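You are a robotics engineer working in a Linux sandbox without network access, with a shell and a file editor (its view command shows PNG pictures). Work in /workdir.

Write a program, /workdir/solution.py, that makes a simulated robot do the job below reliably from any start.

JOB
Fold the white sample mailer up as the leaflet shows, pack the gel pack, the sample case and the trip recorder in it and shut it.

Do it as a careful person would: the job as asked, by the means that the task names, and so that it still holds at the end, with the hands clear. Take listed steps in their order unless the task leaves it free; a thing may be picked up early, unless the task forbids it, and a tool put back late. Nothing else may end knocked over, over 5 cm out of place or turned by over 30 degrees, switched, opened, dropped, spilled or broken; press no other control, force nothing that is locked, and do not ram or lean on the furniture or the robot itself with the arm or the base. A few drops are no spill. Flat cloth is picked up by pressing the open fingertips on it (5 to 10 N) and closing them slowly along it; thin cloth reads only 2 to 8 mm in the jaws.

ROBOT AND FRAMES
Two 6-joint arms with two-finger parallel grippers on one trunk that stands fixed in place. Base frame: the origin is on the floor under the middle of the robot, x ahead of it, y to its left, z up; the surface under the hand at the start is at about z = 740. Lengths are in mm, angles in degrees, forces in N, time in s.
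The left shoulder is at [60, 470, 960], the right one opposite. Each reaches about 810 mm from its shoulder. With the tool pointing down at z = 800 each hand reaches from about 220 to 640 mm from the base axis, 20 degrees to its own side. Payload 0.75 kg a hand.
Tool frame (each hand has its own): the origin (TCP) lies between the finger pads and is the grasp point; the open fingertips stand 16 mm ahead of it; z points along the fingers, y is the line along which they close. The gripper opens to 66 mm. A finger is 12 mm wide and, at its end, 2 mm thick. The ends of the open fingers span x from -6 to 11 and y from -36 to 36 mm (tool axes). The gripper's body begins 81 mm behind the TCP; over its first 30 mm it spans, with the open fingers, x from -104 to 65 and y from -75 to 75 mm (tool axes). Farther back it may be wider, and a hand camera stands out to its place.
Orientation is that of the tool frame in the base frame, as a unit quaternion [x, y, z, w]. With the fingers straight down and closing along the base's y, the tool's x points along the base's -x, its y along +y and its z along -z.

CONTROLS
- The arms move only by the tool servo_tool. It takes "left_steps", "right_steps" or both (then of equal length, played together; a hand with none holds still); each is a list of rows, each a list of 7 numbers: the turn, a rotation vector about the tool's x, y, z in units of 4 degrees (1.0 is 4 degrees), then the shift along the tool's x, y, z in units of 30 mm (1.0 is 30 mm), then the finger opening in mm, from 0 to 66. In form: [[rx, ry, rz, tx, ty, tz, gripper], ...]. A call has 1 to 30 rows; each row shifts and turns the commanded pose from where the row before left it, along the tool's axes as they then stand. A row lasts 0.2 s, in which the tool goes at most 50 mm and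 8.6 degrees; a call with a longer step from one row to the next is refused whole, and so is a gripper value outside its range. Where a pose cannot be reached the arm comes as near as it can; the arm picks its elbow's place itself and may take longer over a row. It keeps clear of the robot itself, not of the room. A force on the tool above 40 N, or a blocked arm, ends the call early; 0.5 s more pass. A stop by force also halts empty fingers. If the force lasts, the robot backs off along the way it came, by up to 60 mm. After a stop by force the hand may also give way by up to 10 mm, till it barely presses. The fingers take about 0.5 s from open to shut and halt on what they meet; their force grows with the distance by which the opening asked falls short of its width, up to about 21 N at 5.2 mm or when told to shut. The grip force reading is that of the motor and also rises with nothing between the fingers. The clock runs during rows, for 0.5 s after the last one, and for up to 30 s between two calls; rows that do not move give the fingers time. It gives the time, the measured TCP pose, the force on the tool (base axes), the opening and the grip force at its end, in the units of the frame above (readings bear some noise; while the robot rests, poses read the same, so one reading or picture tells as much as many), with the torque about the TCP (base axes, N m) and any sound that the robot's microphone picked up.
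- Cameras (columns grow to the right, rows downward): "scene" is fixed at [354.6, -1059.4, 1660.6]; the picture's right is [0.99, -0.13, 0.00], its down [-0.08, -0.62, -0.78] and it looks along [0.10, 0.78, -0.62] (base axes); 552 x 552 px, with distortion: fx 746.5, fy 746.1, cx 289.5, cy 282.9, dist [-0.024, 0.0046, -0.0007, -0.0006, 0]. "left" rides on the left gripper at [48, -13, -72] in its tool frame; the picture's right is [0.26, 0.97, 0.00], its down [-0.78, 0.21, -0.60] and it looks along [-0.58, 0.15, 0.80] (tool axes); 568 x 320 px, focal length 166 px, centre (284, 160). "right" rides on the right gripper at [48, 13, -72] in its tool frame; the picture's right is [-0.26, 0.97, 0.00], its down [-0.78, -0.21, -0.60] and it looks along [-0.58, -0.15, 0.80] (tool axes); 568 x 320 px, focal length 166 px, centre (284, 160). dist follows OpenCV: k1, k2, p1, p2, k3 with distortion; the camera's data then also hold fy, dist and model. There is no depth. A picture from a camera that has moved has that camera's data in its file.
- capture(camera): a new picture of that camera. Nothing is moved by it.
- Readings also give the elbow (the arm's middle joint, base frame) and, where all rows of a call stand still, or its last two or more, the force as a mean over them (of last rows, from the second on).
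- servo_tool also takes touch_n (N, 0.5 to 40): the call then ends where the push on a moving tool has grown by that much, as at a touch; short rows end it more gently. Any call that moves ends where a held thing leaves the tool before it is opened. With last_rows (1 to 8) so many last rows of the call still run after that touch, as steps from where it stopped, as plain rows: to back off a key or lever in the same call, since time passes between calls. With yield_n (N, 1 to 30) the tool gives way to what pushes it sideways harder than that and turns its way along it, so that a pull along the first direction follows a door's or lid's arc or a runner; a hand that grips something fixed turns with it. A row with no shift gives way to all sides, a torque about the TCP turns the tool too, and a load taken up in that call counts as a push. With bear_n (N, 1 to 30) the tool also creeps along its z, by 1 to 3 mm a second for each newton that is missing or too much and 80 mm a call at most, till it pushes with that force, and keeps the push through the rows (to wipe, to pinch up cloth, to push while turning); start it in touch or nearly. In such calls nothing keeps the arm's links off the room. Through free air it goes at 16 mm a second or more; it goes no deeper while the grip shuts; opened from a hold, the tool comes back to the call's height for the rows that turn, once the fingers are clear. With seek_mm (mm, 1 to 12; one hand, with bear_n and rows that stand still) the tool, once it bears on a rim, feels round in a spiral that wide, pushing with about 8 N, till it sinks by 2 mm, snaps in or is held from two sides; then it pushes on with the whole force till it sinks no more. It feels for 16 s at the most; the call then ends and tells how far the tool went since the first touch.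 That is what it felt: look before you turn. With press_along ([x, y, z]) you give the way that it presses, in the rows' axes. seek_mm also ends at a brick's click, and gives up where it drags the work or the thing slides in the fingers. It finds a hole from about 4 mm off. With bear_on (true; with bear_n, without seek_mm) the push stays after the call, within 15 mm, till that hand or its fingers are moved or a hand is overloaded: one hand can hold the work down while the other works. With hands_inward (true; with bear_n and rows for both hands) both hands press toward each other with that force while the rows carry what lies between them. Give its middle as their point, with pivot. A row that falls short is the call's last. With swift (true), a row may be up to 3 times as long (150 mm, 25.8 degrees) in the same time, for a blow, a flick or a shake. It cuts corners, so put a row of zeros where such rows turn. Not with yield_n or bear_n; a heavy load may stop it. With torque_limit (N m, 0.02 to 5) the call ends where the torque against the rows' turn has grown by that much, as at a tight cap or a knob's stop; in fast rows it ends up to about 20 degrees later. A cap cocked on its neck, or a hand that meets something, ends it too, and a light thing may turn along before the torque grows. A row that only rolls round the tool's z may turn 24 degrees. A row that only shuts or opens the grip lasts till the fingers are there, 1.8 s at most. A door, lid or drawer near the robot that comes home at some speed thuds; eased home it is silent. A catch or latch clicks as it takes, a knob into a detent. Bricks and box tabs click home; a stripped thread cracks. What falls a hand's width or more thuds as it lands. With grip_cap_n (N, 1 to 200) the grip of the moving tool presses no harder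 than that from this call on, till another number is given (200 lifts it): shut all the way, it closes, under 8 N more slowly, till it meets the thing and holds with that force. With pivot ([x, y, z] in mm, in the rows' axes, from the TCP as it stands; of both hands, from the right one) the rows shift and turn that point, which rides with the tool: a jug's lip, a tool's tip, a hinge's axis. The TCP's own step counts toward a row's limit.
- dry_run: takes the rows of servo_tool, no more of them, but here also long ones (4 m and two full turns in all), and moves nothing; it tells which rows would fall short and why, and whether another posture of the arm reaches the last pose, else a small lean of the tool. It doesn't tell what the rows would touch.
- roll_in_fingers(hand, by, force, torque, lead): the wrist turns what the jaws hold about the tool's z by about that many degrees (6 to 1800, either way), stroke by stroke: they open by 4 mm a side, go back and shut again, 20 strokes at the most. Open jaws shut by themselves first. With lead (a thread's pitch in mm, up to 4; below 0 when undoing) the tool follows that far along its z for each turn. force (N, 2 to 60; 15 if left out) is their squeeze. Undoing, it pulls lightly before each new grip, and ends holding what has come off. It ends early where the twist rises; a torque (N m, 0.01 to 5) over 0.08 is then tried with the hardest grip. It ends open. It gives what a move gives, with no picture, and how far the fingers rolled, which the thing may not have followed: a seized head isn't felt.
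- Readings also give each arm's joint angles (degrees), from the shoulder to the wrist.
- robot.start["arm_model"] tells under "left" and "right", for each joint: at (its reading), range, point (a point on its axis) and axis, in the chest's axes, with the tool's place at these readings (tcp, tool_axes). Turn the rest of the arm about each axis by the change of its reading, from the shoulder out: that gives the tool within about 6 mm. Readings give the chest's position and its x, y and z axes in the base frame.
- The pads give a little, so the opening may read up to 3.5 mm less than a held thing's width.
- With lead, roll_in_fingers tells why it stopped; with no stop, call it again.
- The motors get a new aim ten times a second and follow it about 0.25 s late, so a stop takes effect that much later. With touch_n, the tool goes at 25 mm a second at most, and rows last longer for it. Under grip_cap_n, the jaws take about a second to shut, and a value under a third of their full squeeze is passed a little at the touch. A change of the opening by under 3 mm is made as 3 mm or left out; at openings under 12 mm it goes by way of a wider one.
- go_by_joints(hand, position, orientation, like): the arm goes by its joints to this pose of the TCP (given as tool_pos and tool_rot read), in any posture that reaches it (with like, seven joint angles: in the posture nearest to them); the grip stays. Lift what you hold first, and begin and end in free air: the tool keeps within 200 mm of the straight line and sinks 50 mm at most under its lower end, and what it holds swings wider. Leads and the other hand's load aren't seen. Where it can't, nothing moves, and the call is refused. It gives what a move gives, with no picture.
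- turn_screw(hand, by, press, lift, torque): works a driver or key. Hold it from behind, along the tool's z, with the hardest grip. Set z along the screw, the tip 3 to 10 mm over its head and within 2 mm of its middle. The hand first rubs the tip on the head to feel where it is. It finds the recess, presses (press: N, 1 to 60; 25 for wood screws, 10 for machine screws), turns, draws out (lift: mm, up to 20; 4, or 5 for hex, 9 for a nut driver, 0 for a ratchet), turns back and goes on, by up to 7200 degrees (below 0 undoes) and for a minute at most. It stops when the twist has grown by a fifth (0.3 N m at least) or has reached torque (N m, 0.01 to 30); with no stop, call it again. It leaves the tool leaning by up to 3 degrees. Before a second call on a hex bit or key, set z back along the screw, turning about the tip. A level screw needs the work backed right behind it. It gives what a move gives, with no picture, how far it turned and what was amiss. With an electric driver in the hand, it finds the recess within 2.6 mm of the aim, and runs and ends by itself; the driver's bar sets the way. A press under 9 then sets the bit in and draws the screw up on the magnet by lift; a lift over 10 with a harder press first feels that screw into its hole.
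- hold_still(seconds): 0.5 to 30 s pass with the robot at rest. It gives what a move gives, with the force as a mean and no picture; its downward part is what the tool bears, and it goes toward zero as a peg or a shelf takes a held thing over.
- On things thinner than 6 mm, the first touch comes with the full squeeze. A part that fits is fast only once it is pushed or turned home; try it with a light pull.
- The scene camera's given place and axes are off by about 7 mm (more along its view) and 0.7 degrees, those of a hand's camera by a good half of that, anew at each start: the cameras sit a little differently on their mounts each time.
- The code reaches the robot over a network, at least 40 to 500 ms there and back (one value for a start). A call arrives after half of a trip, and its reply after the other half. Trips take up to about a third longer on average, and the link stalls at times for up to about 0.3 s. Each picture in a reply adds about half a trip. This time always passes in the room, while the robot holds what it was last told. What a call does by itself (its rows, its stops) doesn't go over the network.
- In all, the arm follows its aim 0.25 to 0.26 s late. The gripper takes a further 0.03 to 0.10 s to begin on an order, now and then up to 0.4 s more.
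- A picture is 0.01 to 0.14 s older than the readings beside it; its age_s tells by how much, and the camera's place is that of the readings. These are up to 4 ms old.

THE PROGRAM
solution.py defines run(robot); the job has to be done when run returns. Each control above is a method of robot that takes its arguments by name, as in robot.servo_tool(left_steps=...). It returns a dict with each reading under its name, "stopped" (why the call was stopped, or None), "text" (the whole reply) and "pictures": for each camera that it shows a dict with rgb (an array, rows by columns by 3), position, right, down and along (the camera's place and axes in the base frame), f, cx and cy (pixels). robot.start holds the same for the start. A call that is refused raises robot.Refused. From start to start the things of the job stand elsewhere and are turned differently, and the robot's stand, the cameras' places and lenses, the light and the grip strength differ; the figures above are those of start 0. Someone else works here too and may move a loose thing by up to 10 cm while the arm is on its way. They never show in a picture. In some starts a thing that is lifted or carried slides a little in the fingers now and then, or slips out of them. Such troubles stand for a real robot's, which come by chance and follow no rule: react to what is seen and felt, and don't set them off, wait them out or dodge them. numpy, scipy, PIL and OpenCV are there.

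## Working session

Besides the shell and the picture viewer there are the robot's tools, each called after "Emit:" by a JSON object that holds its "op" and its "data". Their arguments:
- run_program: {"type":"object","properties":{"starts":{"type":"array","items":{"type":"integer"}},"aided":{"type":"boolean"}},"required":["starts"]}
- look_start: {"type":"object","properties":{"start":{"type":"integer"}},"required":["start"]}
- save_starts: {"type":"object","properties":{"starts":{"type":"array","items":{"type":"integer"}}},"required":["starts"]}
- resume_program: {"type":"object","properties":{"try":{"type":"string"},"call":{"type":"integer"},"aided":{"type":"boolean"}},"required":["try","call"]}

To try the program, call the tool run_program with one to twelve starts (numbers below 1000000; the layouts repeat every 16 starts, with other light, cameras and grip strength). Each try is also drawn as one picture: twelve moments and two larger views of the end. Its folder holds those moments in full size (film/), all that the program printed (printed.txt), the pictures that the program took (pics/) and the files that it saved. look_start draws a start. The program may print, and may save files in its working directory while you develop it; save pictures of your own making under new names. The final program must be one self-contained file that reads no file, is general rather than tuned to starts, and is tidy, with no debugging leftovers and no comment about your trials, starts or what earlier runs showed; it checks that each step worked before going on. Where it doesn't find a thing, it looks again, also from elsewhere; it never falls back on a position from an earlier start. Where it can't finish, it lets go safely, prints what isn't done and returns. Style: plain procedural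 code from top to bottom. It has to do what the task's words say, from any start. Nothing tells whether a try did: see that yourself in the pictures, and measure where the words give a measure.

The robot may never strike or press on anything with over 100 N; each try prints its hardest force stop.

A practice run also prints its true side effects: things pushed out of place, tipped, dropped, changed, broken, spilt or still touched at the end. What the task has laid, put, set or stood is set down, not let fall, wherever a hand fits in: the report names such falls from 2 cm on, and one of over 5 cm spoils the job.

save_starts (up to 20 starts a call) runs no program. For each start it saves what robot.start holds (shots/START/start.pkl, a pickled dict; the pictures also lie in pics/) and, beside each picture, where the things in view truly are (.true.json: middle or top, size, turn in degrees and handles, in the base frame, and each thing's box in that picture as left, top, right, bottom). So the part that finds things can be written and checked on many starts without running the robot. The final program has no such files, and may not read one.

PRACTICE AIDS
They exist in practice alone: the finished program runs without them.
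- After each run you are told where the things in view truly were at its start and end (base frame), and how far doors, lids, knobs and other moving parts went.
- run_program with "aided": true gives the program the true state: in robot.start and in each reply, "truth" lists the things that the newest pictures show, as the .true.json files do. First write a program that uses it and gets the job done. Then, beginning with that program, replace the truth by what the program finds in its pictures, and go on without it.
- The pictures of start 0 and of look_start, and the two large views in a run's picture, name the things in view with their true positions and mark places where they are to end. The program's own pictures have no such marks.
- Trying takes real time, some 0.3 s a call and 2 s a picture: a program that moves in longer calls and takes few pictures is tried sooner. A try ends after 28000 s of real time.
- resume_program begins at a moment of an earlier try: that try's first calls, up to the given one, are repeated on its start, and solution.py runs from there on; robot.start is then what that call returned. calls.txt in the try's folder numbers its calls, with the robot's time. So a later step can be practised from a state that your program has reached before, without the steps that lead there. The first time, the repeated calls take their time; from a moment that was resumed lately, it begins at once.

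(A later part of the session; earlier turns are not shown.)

Emit:
{"op": "run_program", "data": {"starts": [112,114,116,119,120,122,123,127]}}

```text
start 112: the program ran to its end; ended at 649 s after 238 calls; force stops 0; side effects: none; picture: runs/074_start112/film.png
truly, at the start (base frame, mm): white sample mailer middle [473.0, -108.0, 741.0], turned 6.0 degrees; gel pack middle [532.0, 361.0, 751.0], turned 54.0 degrees; white sample mailer inside top [473.0, -106.0, 743.0], turned 6.0 degrees; sample case middle [680.0, -340.0, 752.0], turned 163.0 degrees; trip recorder middle [451.0, -367.0, 749.0], turned -35.0 degrees; white sample mailer left front ear middle [370.0, -199.0, 741.0], turned to -0.0 degrees (shut 90.0, open 0.0); white sample mailer left lid wing middle [355.0, 34.0, 741.0], turned to 0.0 degrees (shut 90.0, open 0.0); white sample mailer left side middle [361.0, -120.0, 741.0], turned to 0.0 degrees (shut 90.0, open 0.0); white sample mailer wall top middle [484.0, -210.0, 741.0], turned to -0.0 degrees (shut 90.0, open 0.0); white sample mailer front wall middle [482.0, -185.0, 741.0], turned to -0.0 degrees (shut 90.0, open 0.0); white sample mailer inner wall middle [487.0, -234.0, 741.0], turned to 0.0 degrees (shut 90.0, open 0.0); white sample mailer left back ear middle [353.0, -42.0, 741.0], turned to 0.0 degrees (shut 90.0, open 0.0); white sample mailer lid flap middle [450.0, 111.0, 741.0], turned to 0.0 degrees (shut 90.0, open 0.0); white sample mailer lid middle [457.0, 43.0, 741.0], turned to -0.0 degrees (shut 90.0, open 0.0); white sample mailer back wall middle [465.0, -30.0, 741.0], turned to -0.0 degrees (shut 90.0, open 0.0); white sample mailer right front ear middle [594.0, -176.0, 741.0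], turned to -0.0 degrees (shut 90.0, open 0.0)
truly, at the end (base frame, mm): white sample mailer middle [416.0, 11.0, 742.0], turned -89.0 degrees; gel pack middle [580.0, 442.0, 751.0], turned -1.0 degrees; white sample mailer inside top [417.0, 11.0, 743.0], turned -89.0 degrees; sample case middle [578.0, -444.0, 752.0], turned 179.0 degrees; trip recorder middle [483.0, -444.0, 749.0], turned 0.0 degrees; white sample mailer left side middle [414.0, 104.0, 763.0], turned to 86.3 degrees (shut 90.0, open 0.0); white sample mailer left front ear middle [360.0, 76.0, 765.0], turned to 86.2 degrees (shut 90.0, open 0.0); white sample mailer right side middle [417.0, -82.0, 763.0], turned to 86.9 degrees (shut 90.0, open 0.0); white sample mailer right front ear middle [359.0, -56.0, 764.0], turned to 80.9 degrees (shut 90.0, open 0.0); white sample mailer left back ear middle [471.0, 81.0, 764.0], turned to 82.8 degrees (shut 90.0, open 0.0); white sample mailer right back ear middle [494.0, -86.0, 763.0], turned to -12.9 degrees (shut 90.0, open 0.0); white sample mailer left lid wing middle [568.0, 116.0, 742.0], turned to 0.4 degrees (shut 90.0, open 0.0); white sample mailer front wall middle [337.0, 10.0, 742.0], turned to 0.0 degrees (shut 90.0, open 0.0); white sample mailer wall top middle [312.0, 10.0, 742.0], turned to 0.9 degrees (shut 90.0, open 0.0); white sample mailer inner wall middle [288.0, 9.0, 742.0], turned to 0.1 degrees (shut 90.0, open 0.0); white sample mailer right lid wing middle [571.0, -89.0, 742.0], turned to 0.4 degrees (shut 90.0, open 0.0)
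truly, parts that move: white sample mailer left front ear turns from 90 (shut) to 0 (open) degrees: -0 at the start, -28.6 to 146.3 on the way, 86.2 at the end; white sample mailer left lid wing turns from 90 (shut) to 0 (open) degrees: 0 at the start, 0 to 0.4 on the way, 0.4 at the end; white sample mailer left side turns from 90 (shut) to 0 (open) degrees: 0 at the start, 0 to 146.8 on the way, 86.3 at the end; white sample mailer wall top turns from 90 (shut) to 0 (open) degrees: -0 at the start, -0.1 to 0.9 on the way, 0.9 at the end; white sample mailer front wall turns from 90 (shut) to 0 (open) degrees: -0 at the start, -0.1 to 0.6 on the way, 0 at the end; white sample mailer inner wall turns from 90 (shut) to 0 (open) degrees: 0 at the start, 0 to 0.1 on the way, 0.1 at the end; white sample mailer left back ear turns from 90 (shut) to 0 (open) degrees: 0 at the start, -28.5 to 146.4 on the way, 82.8 at the end; white sample mailer lid flap turns from 90 (shut) to 0 (open) degrees: 0 at the start, 0 to 0.2 on the way, 0.2 at the end
Trouble: the right hand does not reach [496. -64. 781.].
Trouble: the right hand does not reach [497. -64. 781.].
Trouble: the right hand does not reach [495. -63. 781.].
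Given up because the right hand does not reach [495. -63. 781.]. Not done: fold the mailer, pack the gel pack, pack the sample case, pack the trip recorder, shut the mailer.

start 114: the program ran to its end; ended at 1334 s after 510 calls; force stops 0; side effects: none; picture: runs/074_start114/film.png
truly, at the start (base frame, mm): white sample mailer middle [400.0, -4.0, 741.0], turned 147.0 degrees; gel pack middle [484.0, 297.0, 751.0], turned -129.0 degrees; white sample mailer inside top [399.0, -5.0, 743.0], turned 147.0 degrees; sample case middle [455.0, -279.0, 752.0], turned 175.0 degrees; trip recorder middle [326.0, -295.0, 749.0], turned 158.0 degrees; white sample mailer left lid wing middle [402.0, -188.0, 741.0], turned to 0.0 degrees (shut 90.0, open 0.0); white sample mailer lid middle [317.0, -130.0, 741.0], turned to -0.0 degrees (shut 90.0, open 0.0); white sample mailer lid flap middle [280.0, -188.0, 741.0], turned to 0.0 degrees (shut 90.0, open 0.0); white sample mailer left back ear middle [452.0, -130.0, 741.0], turned to 0.0 degrees (shut 90.0, open 0.0); white sample mailer right front ear middle [349.0, 125.0, 741.0], turned to -0.0 degrees (shut 90.0, open 0.0); white sample mailer right side middle [305.0, 58.0, 741.0], turned to 0.0 degrees (shut 90.0, open 0.0); white sample mailer back wall middle [357.0, -69.0, 741.0], turned to -0.0 degrees (shut 90.0, open 0.0); white sample mailer front wall middle [442.0, 62.0, 741.0], turned to -0.0 degrees (shut 90.0, open 0.0); white sample mailer wall top middle [456.0, 83.0, 741.0], turned to -0.0 degrees (shut 90.0, open 0.0); white sample mailer inner wall middle [469.0, 103.0, 741.0], turned to 0.0 degrees (shut 90.0, open 0.0); white sample mailer right back ear middle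 [263.0, -7.0, 741.0], turned to 0.0 degrees (shut 90.0, open 0.0)
truly, at the end (base frame, mm): white sample mailer middle [437.0, -41.0, 741.0], turned -2.0 degrees; gel pack middle [384.0, -33.0, 754.0], turned -3.0 degrees; white sample mailer inside top [437.0, -39.0, 743.0], turned -2.0 degrees; sample case middle [430.0, -32.0, 755.0], turned -3.0 degrees; trip recorder middle [486.0, -32.0, 752.0], turned -4.0 degrees; white sample mailer wall top middle [436.0, -95.0, 785.0], turned to 88.7 degrees (shut 90.0, open 0.0); white sample mailer front wall middle [436.0, -98.0, 763.0], turned to 89.3 degrees (shut 90.0, open 0.0); white sample mailer inner wall middle [436.0, -91.0, 764.0], turned to 90.3 degrees (shut 90.0, open 0.0); white sample mailer left side middle [346.0, -39.0, 763.0], turned to 89.9 degrees (shut 90.0, open 0.0); white sample mailer left lid wing middle [352.0, -33.0, 766.0], turned to 94.0 degrees (shut 90.0, open 0.0); white sample mailer lid middle [438.0, -34.0, 781.0], turned to 96.3 degrees (shut 90.0, open 0.0); white sample mailer left back ear middle [372.0, 14.0, 763.0], turned to 89.4 degrees (shut 90.0, open 0.0); white sample mailer back wall middle [439.0, 16.0, 763.0], turned to 87.3 degrees (shut 90.0, open 0.0); white sample mailer right side middle [529.0, -44.0, 763.0], turned to 89.9 degrees (shut 90.0, open 0.0); white sample mailer right lid wing middle [523.0, -38.0, 766.0], turned to 95.8 degrees (shut 90.0, open 0.0); white sample mailer right back ear middle [506.0, 10.0, 763.0], turned to 89.4 degrees (shut 90.0, open 0.0)
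truly, parts that move: white sample mailer left lid wing turns from 90 (shut) to 0 (open) degrees: 0 at the start, 0 to 161.3 on the way, 94 at the end; white sample mailer lid turns from 90 (shut) to 0 (open) degrees: -0 at the start, -0.2 to 96.4 on the way, 96.3 at the end; white sample mailer lid flap turns from 90 (shut) to 0 (open) degrees: 0 at the start, -0.1 to 105.3 on the way, 83.1 at the end; white sample mailer left back ear turns from 90 (shut) to 0 (open) degrees: 0 at the start, -27.9 to 146.5 on the way, 89.4 at the end; white sample mailer right front ear turns from 90 (shut) to 0 (open) degrees: -0 at the start, -32.5 to 146 on the way, 89.5 at the end; white sample mailer right side turns from 90 (shut) to 0 (open) degrees: 0 at the start, -0.1 to 147.6 on the way, 89.9 at the end; white sample mailer back wall turns from 90 (shut) to 0 (open) degrees: -0 at the start, -1.2 to 90.7 on the way, 87.3 at the end; white sample mailer front wall turns from 90 (shut) to 0 (open) degrees: -0 at the start, -0.1 to 91.8 on the way, 89.3 at the end
The mailer is folded, packed and shut.

start 116: the program ran to its end; ended at 1462 s after 520 calls; force stops 0; side effects: none; picture: runs/074_start116/film.png
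truly, at the start (base frame, mm): white sample mailer middle [412.0, 45.0, 741.0], turned -176.0 degrees; gel pack middle [509.0, 309.0, 751.0], turned -161.0 degrees; white sample mailer inside top [413.0, 44.0, 743.0], turned -176.0 degrees; sample case middle [687.0, -293.0, 752.0], turned 123.0 degrees; trip recorder middle [435.0, -330.0, 749.0], turned 149.0 degrees; white sample mailer lid flap middle [427.0, -174.0, 741.0], turned to 0.0 degrees (shut 90.0, open 0.0); white sample mailer right lid wing middle [320.0, -115.0, 741.0], turned to 0.0 degrees (shut 90.0, open 0.0); white sample mailer lid middle [422.0, -105.0, 741.0], turned to -0.0 degrees (shut 90.0, open 0.0); white sample mailer right back ear middle [305.0, -39.0, 741.0], turned to 0.0 degrees (shut 90.0, open 0.0); white sample mailer back wall middle [418.0, -33.0, 741.0], turned to -0.0 degrees (shut 90.0, open 0.0); white sample mailer left lid wing middle [525.0, -101.0, 741.0], turned to 0.0 degrees (shut 90.0, open 0.0); white sample mailer right front ear middle [295.0, 118.0, 741.0], turned to -0.0 degrees (shut 90.0, open 0.0); white sample mailer wall top middle [406.0, 148.0, 741.0], turned to -0.0 degrees (shut 90.0, open 0.0); white sample mailer front wall middle [407.0, 124.0, 741.0], turned to -0.0 degrees (shut 90.0, open 0.0); white sample mailer inner wall middle [404.0, 173.0, 741.0], turned to 0.0 degrees (shut 90.0, open 0.0); white sample mailer right side middle [300.0, 38.0, 741.0], turned to 0.0 degrees (shut 90.0, open 0.0)
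truly, at the end (base frame, mm): white sample mailer middle [433.0, -49.0, 741.0], turned -1.0 degrees; gel pack middle [380.0, -43.0, 754.0], turned -2.0 degrees; white sample mailer inside top [433.0, -47.0, 743.0], turned -1.0 degrees; sample case middle [427.0, -40.0, 755.0], turned -2.0 degrees; trip recorder middle [482.0, -42.0, 752.0], turned -1.0 degrees; white sample mailer wall top middle [433.0, -102.0, 785.0], turned to 85.0 degrees (shut 90.0, open 0.0); white sample mailer front wall middle [433.0, -105.0, 763.0], turned to 89.3 degrees (shut 90.0, open 0.0); white sample mailer inner wall middle [433.0, -98.0, 764.0], turned to 94.1 degrees (shut 90.0, open 0.0); white sample mailer left side middle [342.0, -48.0, 763.0], turned to 89.9 degrees (shut 90.0, open 0.0); white sample mailer lid middle [433.0, -42.0, 781.0], turned to 96.3 degrees (shut 90.0, open 0.0); white sample mailer left back ear middle [366.0, 6.0, 763.0], turned to 89.4 degrees (shut 90.0, open 0.0); white sample mailer back wall middle [434.0, 9.0, 763.0], turned to 87.3 degrees (shut 90.0, open 0.0); white sample mailer right lid wing middle [519.0, -44.0, 766.0], turned to 95.7 degrees (shut 90.0, open 0.0); white sample mailer right side middle [525.0, -49.0, 763.0], turned to 89.9 degrees (shut 90.0, open 0.0); white sample mailer right back ear middle [501.0, 4.0, 763.0], turned to 89.4 degrees (shut 90.0, open 0.0)
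truly, parts that move: white sample mailer lid flap turns from 90 (shut) to 0 (open) degrees: 0 at the start, 0 to 105.4 on the way, 83.1 at the end; white sample mailer right lid wing turns from 90 (shut) to 0 (open) degrees: 0 at the start, 0 to 163.7 on the way, 95.7 at the end; white sample mailer lid turns from 90 (shut) to 0 (open) degrees: -0 at the start, -0.1 to 96.4 on the way, 96.3 at the end; white sample mailer right back ear turns from 90 (shut) to 0 (open) degrees: 0 at the start, -29.8 to 146.7 on the way, 89.4 at the end; white sample mailer back wall turns from 90 (shut) to 0 (open) degrees: -0 at the start, -0.4 to 90.8 on the way, 87.3 at the end; white sample mailer left lid wing turns from 90 (shut) to 0 (open) degrees: 0 at the start, 0 to 162.9 on the way, 94.9 at the end; white sample mailer right front ear turns from 90 (shut) to 0 (open) degrees: -0 at the start, -29.8 to 146.4 on the way, 89.5 at the end; white sample mailer wall top turns from 90 (shut) to 0 (open) degrees: -0 at the start, -0.5 to 98.2 on the way, 85 at the end
The mailer is folded, packed and shut.

start 119: the program ran to its end; ended at 1343 s after 497 calls; force stops 0; side effects: none; picture: runs/074_start119/film.png
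truly, at the start (base frame, mm): white sample mailer middle [462.0, -33.0, 741.0], turned 80.0 degrees; gel pack middle [458.0, 300.0, 751.0], turned -63.0 degrees; white sample mailer inside top [461.0, -33.0, 743.0], turned 80.0 degrees; sample case middle [432.0, -278.0, 752.0], turned -121.0 degrees; trip recorder middle [518.0, -373.0, 749.0], turned -42.0 degrees; white sample mailer left back ear middle [367.0, -131.0, 741.0], turned to 0.0 degrees (shut 90.0, open 0.0); white sample mailer left side middle [443.0, -144.0, 741.0], turned to 0.0 degrees (shut 90.0, open 0.0); white sample mailer left lid wing middle [294.0, -108.0, 741.0], turned to 0.0 degrees (shut 90.0, open 0.0); white sample mailer right lid wing middle [328.0, 94.0, 741.0], turned to 0.0 degrees (shut 90.0, open 0.0); white sample mailer left front ear middle [522.0, -158.0, 741.0], turned to -0.0 degrees (shut 90.0, open 0.0); white sample mailer right back ear middle [405.0, 92.0, 741.0], turned to 0.0 degrees (shut 90.0, open 0.0); white sample mailer back wall middle [385.0, -20.0, 741.0], turned to -0.0 degrees (shut 90.0, open 0.0); white sample mailer lid middle [313.0, -7.0, 741.0], turned to -0.0 degrees (shut 90.0, open 0.0); white sample mailer lid flap middle [246.0, 4.0, 741.0], turned to -0.0 degrees (shut 90.0, open 0.0); white sample mailer right side middle [482.0, 79.0, 741.0], turned to 0.0 degrees (shut 90.0, open 0.0); white sample mailer front wall middle [540.0, -46.0, 741.0], turned to -0.0 degrees (shut 90.0, open 0.0)
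truly, at the end (base frame, mm): white sample mailer middle [428.0, -46.0, 741.0], turned -2.0 degrees; gel pack middle [377.0, -36.0, 754.0], turned 177.0 degrees; white sample mailer inside top [428.0, -44.0, 743.0], turned -2.0 degrees; sample case middle [426.0, -37.0, 755.0], turned 174.0 degrees; trip recorder middle [479.0, -39.0, 752.0], turned 175.0 degrees; white sample mailer wall top middle [426.0, -99.0, 785.0], turned to 86.9 degrees (shut 90.0, open 0.0); white sample mailer front wall middle [426.0, -103.0, 763.0], turned to 89.3 degrees (shut 90.0, open 0.0); white sample mailer inner wall middle [427.0, -96.0, 764.0], turned to 92.2 degrees (shut 90.0, open 0.0); white sample mailer left side middle [337.0, -43.0, 763.0], turned to 89.9 degrees (shut 90.0, open 0.0); white sample mailer left lid wing middle [343.0, -38.0, 766.0], turned to 95.2 degrees (shut 90.0, open 0.0); white sample mailer lid middle [428.0, -39.0, 781.0], turned to 96.3 degrees (shut 90.0, open 0.0); white sample mailer left back ear middle [363.0, 10.0, 763.0], turned to 89.4 degrees (shut 90.0, open 0.0); white sample mailer back wall middle [430.0, 12.0, 763.0], turned to 87.3 degrees (shut 90.0, open 0.0); white sample mailer right side middle [520.0, -49.0, 763.0], turned to 89.9 degrees (shut 90.0, open 0.0); white sample mailer right lid wing middle [514.0, -43.0, 766.0], turned to 95.3 degrees (shut 90.0, open 0.0); white sample mailer right back ear middle [497.0, 6.0, 763.0], turned to 89.4 degrees (shut 90.0, open 0.0)
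truly, parts that move: white sample mailer left back ear turns from 90 (shut) to 0 (open) degrees: 0 at the start, -37.6 to 146.3 on the way, 89.4 at the end; white sample mailer left side turns from 90 (shut) to 0 (open) degrees: 0 at the start, -0.1 to 148.8 on the way, 89.9 at the end; white sample mailer left lid wing turns from 90 (shut) to 0 (open) degrees: 0 at the start, 0 to 164.1 on the way, 95.2 at the end; white sample mailer right lid wing turns from 90 (shut) to 0 (open) degrees: 0 at the start, -1 to 163.7 on the way, 95.3 at the end; white sample mailer left front ear turns from 90 (shut) to 0 (open) degrees: -0 at the start, -37.6 to 146.2 on the way, 89.5 at the end; white sample mailer right back ear turns from 90 (shut) to 0 (open) degrees: 0 at the start, -28.2 to 146 on the way, 89.4 at the end; white sample mailer back wall turns from 90 (shut) to 0 (open) degrees: -0 at the start, -1.8 to 90.6 on the way, 87.3 at the end; white sample mailer lid turns from 90 (shut) to 0 (open) degrees: -0 at the start, -0.1 to 96.4 on the way, 96.3 at the end
The mailer is folded, packed and shut.

start 120: the program ran to its end; ended at 1318 s after 484 calls; force stops 0; side effects: none; picture: runs/074_start120/film.png
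truly, at the start (base frame, mm): white sample mailer middle [425.0, -4.0, 741.0], turned -177.0 degrees; gel pack middle [634.0, 300.0, 751.0], turned -144.0 degrees; white sample mailer inside top [425.0, -6.0, 743.0], turned -177.0 degrees; sample case middle [555.0, -348.0, 752.0], turned 13.0 degrees; trip recorder middle [647.0, -151.0, 749.0], turned -116.0 degrees; white sample mailer right lid wing middle [329.0, -163.0, 741.0], turned to 0.0 degrees (shut 90.0, open 0.0); white sample mailer lid flap middle [435.0, -224.0, 741.0], turned to 0.0 degrees (shut 90.0, open 0.0); white sample mailer lid middle [432.0, -155.0, 741.0], turned to -0.0 degrees (shut 90.0, open 0.0); white sample mailer right front ear middle [308.0, 71.0, 741.0], turned to -0.0 degrees (shut 90.0, open 0.0); white sample mailer right back ear middle [315.0, -87.0, 741.0], turned to 0.0 degrees (shut 90.0, open 0.0); white sample mailer wall top middle [420.0, 99.0, 741.0], turned to -0.0 degrees (shut 90.0, open 0.0); white sample mailer front wall middle [421.0, 74.0, 741.0], turned to -0.0 degrees (shut 90.0, open 0.0); white sample mailer inner wall middle [419.0, 123.0, 741.0], turned to 0.0 degrees (shut 90.0, open 0.0); white sample mailer back wall middle [428.0, -83.0, 741.0], turned to -0.0 degrees (shut 90.0, open 0.0); white sample mailer right side middle [312.0, -10.0, 741.0], turned to 0.0 degrees (shut 90.0, open 0.0); white sample mailer left lid wing middle [534.0, -153.0, 741.0], turned to 0.0 degrees (shut 90.0, open 0.0)
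truly, at the end (base frame, mm): white sample mailer middle [417.0, -46.0, 741.0], turned -1.0 degrees; gel pack middle [363.0, -38.0, 754.0], turned -4.0 degrees; white sample mailer inside top [417.0, -44.0, 743.0], turned -1.0 degrees; sample case middle [409.0, -40.0, 755.0], turned 176.0 degrees; trip recorder middle [468.0, -39.0, 752.0], turned -4.0 degrees; white sample mailer wall top middle [416.0, -99.0, 785.0], turned to 87.6 degrees (shut 90.0, open 0.0); white sample mailer left front ear middle [352.0, -98.0, 763.0], turned to 89.5 degrees (shut 90.0, open 0.0); white sample mailer front wall middle [416.0, -103.0, 763.0], turned to 89.3 degrees (shut 90.0, open 0.0); white sample mailer inner wall middle [416.0, -96.0, 764.0], turned to 91.5 degrees (shut 90.0, open 0.0); white sample mailer left side middle [326.0, -44.0, 763.0], turned to 89.9 degrees (shut 90.0, open 0.0); white sample mailer left lid wing middle [331.0, -38.0, 766.0], turned to 92.9 degrees (shut 90.0, open 0.0); white sample mailer lid middle [417.0, -39.0, 781.0], turned to 96.3 degrees (shut 90.0, open 0.0); white sample mailer left back ear middle [351.0, 9.0, 763.0], turned to 89.4 degrees (shut 90.0, open 0.0); white sample mailer back wall middle [419.0, 12.0, 763.0], turned to 87.3 degrees (shut 90.0, open 0.0); white sample mailer right side middle [509.0, -48.0, 763.0], turned to 89.9 degrees (shut 90.0, open 0.0); white sample mailer right lid wing middle [503.0, -42.0, 766.0], turned to 94.6 degrees (shut 90.0, open 0.0)
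truly, parts that move: white sample mailer right lid wing turns from 90 (shut) to 0 (open) degrees: 0 at the start, 0 to 162.4 on the way, 94.6 at the end; white sample mailer lid flap turns from 90 (shut) to 0 (open) degrees: 0 at the start, 0 to 104.6 on the way, 83.1 at the end; white sample mailer lid turns from 90 (shut) to 0 (open) degrees: -0 at the start, -0.1 to 96.4 on the way, 96.3 at the end; white sample mailer right front ear turns from 90 (shut) to 0 (open) degrees: -0 at the start, -29.4 to 146.2 on the way, 89.5 at the end; white sample mailer right back ear turns from 90 (shut) to 0 (open) degrees: 0 at the start, -29.4 to 146.6 on the way, 89.3 at the end; white sample mailer wall top turns from 90 (shut) to 0 (open) degrees: -0 at the start, -0.1 to 98.3 on the way, 87.6 at the end; white sample mailer front wall turns from 90 (shut) to 0 (open) degrees: -0 at the start, -0.1 to 91.7 on the way, 89.3 at the end; white sample mailer inner wall turns from 90 (shut) to 0 (open) degrees: 0 at the start, 0 to 112.3 on the way, 91.5 at the end
The mailer is folded, packed and shut.

start 122: the program ran to its end; ended at 1408 s after 526 calls; force stops 0; side effects: none; picture: runs/074_start122/film.png
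truly, at the start (base frame, mm): white sample mailer middle [291.0, 32.0, 741.0], turned -57.0 degrees; gel pack middle [429.0, 337.0, 751.0], turned -124.0 degrees; white sample mailer inside top [292.0, 33.0, 743.0], turned -57.0 degrees; sample case middle [580.0, -257.0, 752.0], turned -26.0 degrees; trip recorder middle [245.0, -246.0, 749.0], turned -13.0 degrees; white sample mailer back wall middle [357.0, 74.0, 741.0], turned to -0.0 degrees (shut 90.0, open 0.0); white sample mailer left back ear middle [295.0, 169.0, 741.0], turned to 0.0 degrees (shut 90.0, open 0.0); white sample mailer right front ear middle [284.0, -107.0, 741.0], turned to -0.0 degrees (shut 90.0, open 0.0); white sample mailer right side middle [352.0, -64.0, 741.0], turned to 0.0 degrees (shut 90.0, open 0.0); white sample mailer lid middle [418.0, 113.0, 741.0], turned to -0.0 degrees (shut 90.0, open 0.0); white sample mailer left lid wing middle [365.0, 201.0, 741.0], turned to 0.0 degrees (shut 90.0, open 0.0); white sample mailer left side middle [230.0, 127.0, 741.0], turned to 0.0 degrees (shut 90.0, open 0.0); white sample mailer right back ear middle [417.0, -22.0, 741.0], turned to 0.0 degrees (shut 90.0, open 0.0); white sample mailer lid flap middle [476.0, 150.0, 741.0], turned to 0.0 degrees (shut 90.0, open 0.0); white sample mailer front wall middle [225.0, -10.0, 741.0], turned to -0.0 degrees (shut 90.0, open 0.0); white sample mailer right lid wing middle [475.0, 28.0, 741.0], turned to 0.0 degrees (shut 90.0, open 0.0)
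truly, at the end (base frame, mm): white sample mailer middle [422.0, -64.0, 741.0], turned 1.0 degrees; gel pack middle [372.0, -61.0, 754.0], turned -179.0 degrees; white sample mailer inside top [422.0, -62.0, 743.0], turned 1.0 degrees; sample case middle [418.0, -62.0, 755.0], turned 179.0 degrees; trip recorder middle [473.0, -58.0, 752.0], turned -178.0 degrees; white sample mailer left front ear middle [358.0, -118.0, 763.0], turned to 89.5 degrees (shut 90.0, open 0.0); white sample mailer wall top middle [423.0, -118.0, 785.0], turned to 88.7 degrees (shut 90.0, open 0.0); white sample mailer front wall middle [423.0, -121.0, 763.0], turned to 89.3 degrees (shut 90.0, open 0.0); white sample mailer inner wall middle [422.0, -114.0, 764.0], turned to 90.4 degrees (shut 90.0, open 0.0); white sample mailer left side middle [330.0, -65.0, 763.0], turned to 89.9 degrees (shut 90.0, open 0.0); white sample mailer lid middle [422.0, -57.0, 781.0], turned to 96.3 degrees (shut 90.0, open 0.0); white sample mailer left back ear middle [354.0, -12.0, 763.0], turned to 89.4 degrees (shut 90.0, open 0.0); white sample mailer right side middle [513.0, -63.0, 763.0], turned to 89.9 degrees (shut 90.0, open 0.0); white sample mailer right lid wing middle [508.0, -57.0, 766.0], turned to 93.2 degrees (shut 90.0, open 0.0); white sample mailer back wall middle [421.0, -6.0, 763.0], turned to 87.3 degrees (shut 90.0, open 0.0); white sample mailer right back ear middle [488.0, -9.0, 763.0], turned to 89.4 degrees (shut 90.0, open 0.0)
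truly, parts that move: white sample mailer back wall turns from 90 (shut) to 0 (open) degrees: -0 at the start, -1 to 90.7 on the way, 87.3 at the end; white sample mailer left back ear turns from 90 (shut) to 0 (open) degrees: 0 at the start, -27.9 to 145.9 on the way, 89.4 at the end; white sample mailer right front ear turns from 90 (shut) to 0 (open) degrees: -0 at the start, -25.4 to 146.7 on the way, 89.5 at the end; white sample mailer right side turns from 90 (shut) to 0 (open) degrees: 0 at the start, 0 to 145.1 on the way, 89.9 at the end; white sample mailer lid turns from 90 (shut) to 0 (open) degrees: -0 at the start, -0.1 to 96.4 on the way, 96.3 at the end; white sample mailer left lid wing turns from 90 (shut) to 0 (open) degrees: 0 at the start, 0 to 163.8 on the way, 95 at the end; white sample mailer left side turns from 90 (shut) to 0 (open) degrees: 0 at the start, 0 to 146.3 on the way, 89.9 at the end; white sample mailer right back ear turns from 90 (shut) to 0 (open) degrees: 0 at the start, -25.4 to 146.6 on the way, 89.4 at the end
The mailer is folded, packed and shut.

start 123: the program ran to its end; ended at 1321 s after 506 calls; force stops 0; side effects: none; picture: runs/074_start123/film.png
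truly, at the start (base frame, mm): white sample mailer middle [428.0, 15.0, 741.0], turned -10.0 degrees; gel pack middle [493.0, 303.0, 751.0], turned 84.0 degrees; white sample mailer inside top [429.0, 17.0, 743.0], turned -10.0 degrees; sample case middle [618.0, -248.0, 752.0], turned -77.0 degrees; trip recorder middle [455.0, -215.0, 749.0], turned -50.0 degrees; white sample mailer inner wall middle [407.0, -111.0, 741.0], turned to 0.0 degrees (shut 90.0, open 0.0); white sample mailer wall top middle [411.0, -87.0, 741.0], turned to -0.0 degrees (shut 90.0, open 0.0); white sample mailer front wall middle [415.0, -62.0, 741.0], turned to -0.0 degrees (shut 90.0, open 0.0); white sample mailer left front ear middle [304.0, -45.0, 741.0], turned to -0.0 degrees (shut 90.0, open 0.0); white sample mailer right front ear middle [526.0, -83.0, 741.0], turned to -0.0 degrees (shut 90.0, open 0.0); white sample mailer left side middle [317.0, 34.0, 741.0], turned to 0.0 degrees (shut 90.0, open 0.0); white sample mailer right side middle [540.0, -4.0, 741.0], turned to 0.0 degrees (shut 90.0, open 0.0); white sample mailer left back ear middle [330.0, 110.0, 741.0], turned to 0.0 degrees (shut 90.0, open 0.0); white sample mailer left lid wing middle [353.0, 184.0, 741.0], turned to 0.0 degrees (shut 90.0, open 0.0); white sample mailer back wall middle [441.0, 92.0, 741.0], turned to -0.0 degrees (shut 90.0, open 0.0); white sample mailer lid middle [453.0, 164.0, 741.0], turned to -0.0 degrees (shut 90.0, open 0.0)
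truly, at the end (base frame, mm): white sample mailer middle [437.0, -85.0, 741.0], turned -1.0 degrees; gel pack middle [387.0, -76.0, 754.0], turned -1.0 degrees; white sample mailer inside top [437.0, -83.0, 743.0], turned -1.0 degrees; sample case middle [434.0, -75.0, 755.0], turned 178.0 degrees; trip recorder middle [487.0, -71.0, 752.0], turned 179.0 degrees; white sample mailer wall top middle [436.0, -139.0, 784.0], turned to 91.4 degrees (shut 90.0, open 0.0); white sample mailer front wall middle [436.0, -142.0, 763.0], turned to 89.3 degrees (shut 90.0, open 0.0); white sample mailer inner wall middle [436.0, -135.0, 763.0], turned to 87.7 degrees (shut 90.0, open 0.0); white sample mailer left side middle [345.0, -83.0, 763.0], turned to 89.9 degrees (shut 90.0, open 0.0); white sample mailer left lid wing middle [352.0, -78.0, 766.0], turned to 96.1 degrees (shut 90.0, open 0.0); white sample mailer lid middle [437.0, -78.0, 781.0], turned to 96.3 degrees (shut 90.0, open 0.0); white sample mailer left back ear middle [371.0, -30.0, 763.0], turned to 89.4 degrees (shut 90.0, open 0.0); white sample mailer right lid wing middle [523.0, -81.0, 766.0], turned to 94.2 degrees (shut 90.0, open 0.0); white sample mailer right side middle [528.0, -87.0, 763.0], turned to 89.9 degrees (shut 90.0, open 0.0); white sample mailer back wall middle [438.0, -27.0, 763.0], turned to 87.3 degrees (shut 90.0, open 0.0); white sample mailer right back ear middle [505.0, -33.0, 763.0], turned to 89.4 degrees (shut 90.0, open 0.0)
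truly, parts that move: white sample mailer inner wall turns from 90 (shut) to 0 (open) degrees: 0 at the start, 0 to 111.5 on the way, 87.7 at the end; white sample mailer wall top turns from 90 (shut) to 0 (open) degrees: -0 at the start, -0.2 to 98.1 on the way, 91.4 at the end; white sample mailer front wall turns from 90 (shut) to 0 (open) degrees: -0 at the start, -0.1 to 92.2 on the way, 89.3 at the end; white sample mailer left front ear turns from 90 (shut) to 0 (open) degrees: -0 at the start, -28.8 to 146.4 on the way, 89.5 at the end; white sample mailer right front ear turns from 90 (shut) to 0 (open) degrees: -0 at the start, -26.9 to 145.7 on the way, 89.5 at the end; white sample mailer left side turns from 90 (shut) to 0 (open) degrees: 0 at the start, -0.1 to 146.8 on the way, 89.9 at the end; white sample mailer right side turns from 90 (shut) to 0 (open) degrees: 0 at the start, 0 to 145.7 on the way, 89.9 at the end; white sample mailer left back ear turns from 90 (shut) to 0 (open) degrees: 0 at the start, -28.8 to 145.8 on the way, 89.4 at the end
The mailer is folded, packed and shut.

start 127: the program ran to its end; ended at 1427 s after 516 calls; force stops 0; side effects: none; picture: runs/074_start127/film.png
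truly, at the start (base frame, mm): white sample mailer middle [441.0, -52.0, 741.0], turned 22.0 degrees; gel pack middle [472.0, 283.0, 751.0], turned -106.0 degrees; white sample mailer inside top [440.0, -51.0, 743.0], turned 22.0 degrees; sample case middle [694.0, -389.0, 752.0], turned -169.0 degrees; trip recorder middle [268.0, -271.0, 749.0], turned 52.0 degrees; white sample mailer lid middle [385.0, 88.0, 741.0], turned to -0.0 degrees (shut 90.0, open 0.0); white sample mailer left lid wing middle [289.0, 53.0, 741.0], turned to 0.0 degrees (shut 90.0, open 0.0); white sample mailer back wall middle [412.0, 20.0, 741.0], turned to -0.0 degrees (shut 90.0, open 0.0); white sample mailer lid flap middle [360.0, 152.0, 741.0], turned to 0.0 degrees (shut 90.0, open 0.0); white sample mailer left back ear middle [307.0, -22.0, 741.0], turned to 0.0 degrees (shut 90.0, open 0.0); white sample mailer left front ear middle [366.0, -169.0, 741.0], turned to -0.0 degrees (shut 90.0, open 0.0); white sample mailer inner wall middle [488.0, -171.0, 741.0], turned to 0.0 degrees (shut 90.0, open 0.0); white sample mailer right lid wing middle [480.0, 128.0, 741.0], turned to 0.0 degrees (shut 90.0, open 0.0); white sample mailer wall top middle [479.0, -148.0, 741.0], turned to -0.0 degrees (shut 90.0, open 0.0); white sample mailer left side middle [336.0, -94.0, 741.0], turned to 0.0 degrees (shut 90.0, open 0.0); white sample mailer front wall middle [470.0, -125.0, 741.0], turned to -0.0 degrees (shut 90.0, open 0.0)
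truly, at the end (base frame, mm): white sample mailer middle [415.0, -47.0, 741.0], turned -2.0 degrees; gel pack middle [364.0, -37.0, 754.0], turned 177.0 degrees; white sample mailer inside top [415.0, -45.0, 743.0], turned -2.0 degrees; sample case middle [409.0, -43.0, 755.0], turned -2.0 degrees; trip recorder middle [466.0, -40.0, 752.0], turned 177.0 degrees; white sample mailer wall top middle [414.0, -100.0, 785.0], turned to 87.4 degrees (shut 90.0, open 0.0); white sample mailer front wall middle [414.0, -104.0, 763.0], turned to 89.3 degrees (shut 90.0, open 0.0); white sample mailer inner wall middle [414.0, -96.0, 764.0], turned to 91.7 degrees (shut 90.0, open 0.0); white sample mailer left side middle [324.0, -44.0, 763.0], turned to 89.9 degrees (shut 90.0, open 0.0); white sample mailer lid middle [415.0, -40.0, 781.0], turned to 96.3 degrees (shut 90.0, open 0.0); white sample mailer left back ear middle [350.0, 9.0, 763.0], turned to 89.4 degrees (shut 90.0, open 0.0); white sample mailer back wall middle [417.0, 11.0, 763.0], turned to 87.3 degrees (shut 90.0, open 0.0); white sample mailer right side middle [507.0, -49.0, 763.0], turned to 89.9 degrees (shut 90.0, open 0.0); white sample mailer right lid wing middle [502.0, -43.0, 766.0], turned to 92.3 degrees (shut 90.0, open 0.0); white sample mailer right back ear middle [484.0, 5.0, 763.0], turned to 89.4 degrees (shut 90.0, open 0.0)
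truly, parts that move: white sample mailer lid turns from 90 (shut) to 0 (open) degrees: -0 at the start, -1.3 to 96.4 on the way, 96.3 at the end; white sample mailer left lid wing turns from 90 (shut) to 0 (open) degrees: 0 at the start, 0 to 162.6 on the way, 94.4 at the end; white sample mailer back wall turns from 90 (shut) to 0 (open) degrees: -0 at the start, -1.5 to 90.7 on the way, 87.3 at the end; white sample mailer lid flap turns from 90 (shut) to 0 (open) degrees: 0 at the start, 0 to 105.2 on the way, 83.1 at the end; white sample mailer left back ear turns from 90 (shut) to 0 (open) degrees: 0 at the start, -32.2 to 146.4 on the way, 89.4 at the end; white sample mailer left front ear turns from 90 (shut) to 0 (open) degrees: -0 at the start, -32.3 to 146.9 on the way, 89.5 at the end; white sample mailer inner wall turns from 90 (shut) to 0 (open) degrees: 0 at the start, -0.1 to 112.3 on the way, 91.7 at the end; white sample mailer right lid wing turns from 90 (shut) to 0 (open) degrees: 0 at the start, 0 to 158.5 on the way, 92.3 at the end
The mailer is folded, packed and shut.
```

```bash
cd /workdir && ls && wc -l src/*.py solution.py && cat mk.sh final.sh
```

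```text
dev
final.sh
mk.sh
pics
runs
shots
solution.py
src
start0
v
   417 src/a_core.py
   462 src/b_vision.py
  1041 src/c_steps.py
     9 src/e.py
    98 src/z_dev.py
  1856 solution.py
  3883 total
#!/bin/bash
cd /workdir; cat src/a_core.py src/b_vision.py src/c_steps.py src/z_dev.py src/e.py > solution.py; python3 -c "compile(open('solution.py').read(),'s','exec')"
#!/bin/bash
# builds the clean program from src (drops the dev-only lines)
cd /workdir; cat src/a_core.py src/b_vision.py src/c_steps.py | grep -v '#D$' > solution.py
python3 -c "compile(open('solution.py').read(),'s','exec')" && ! grep -nE 'dbg|\bsh\(|mark\(|TRUE|truth' solution.py
```

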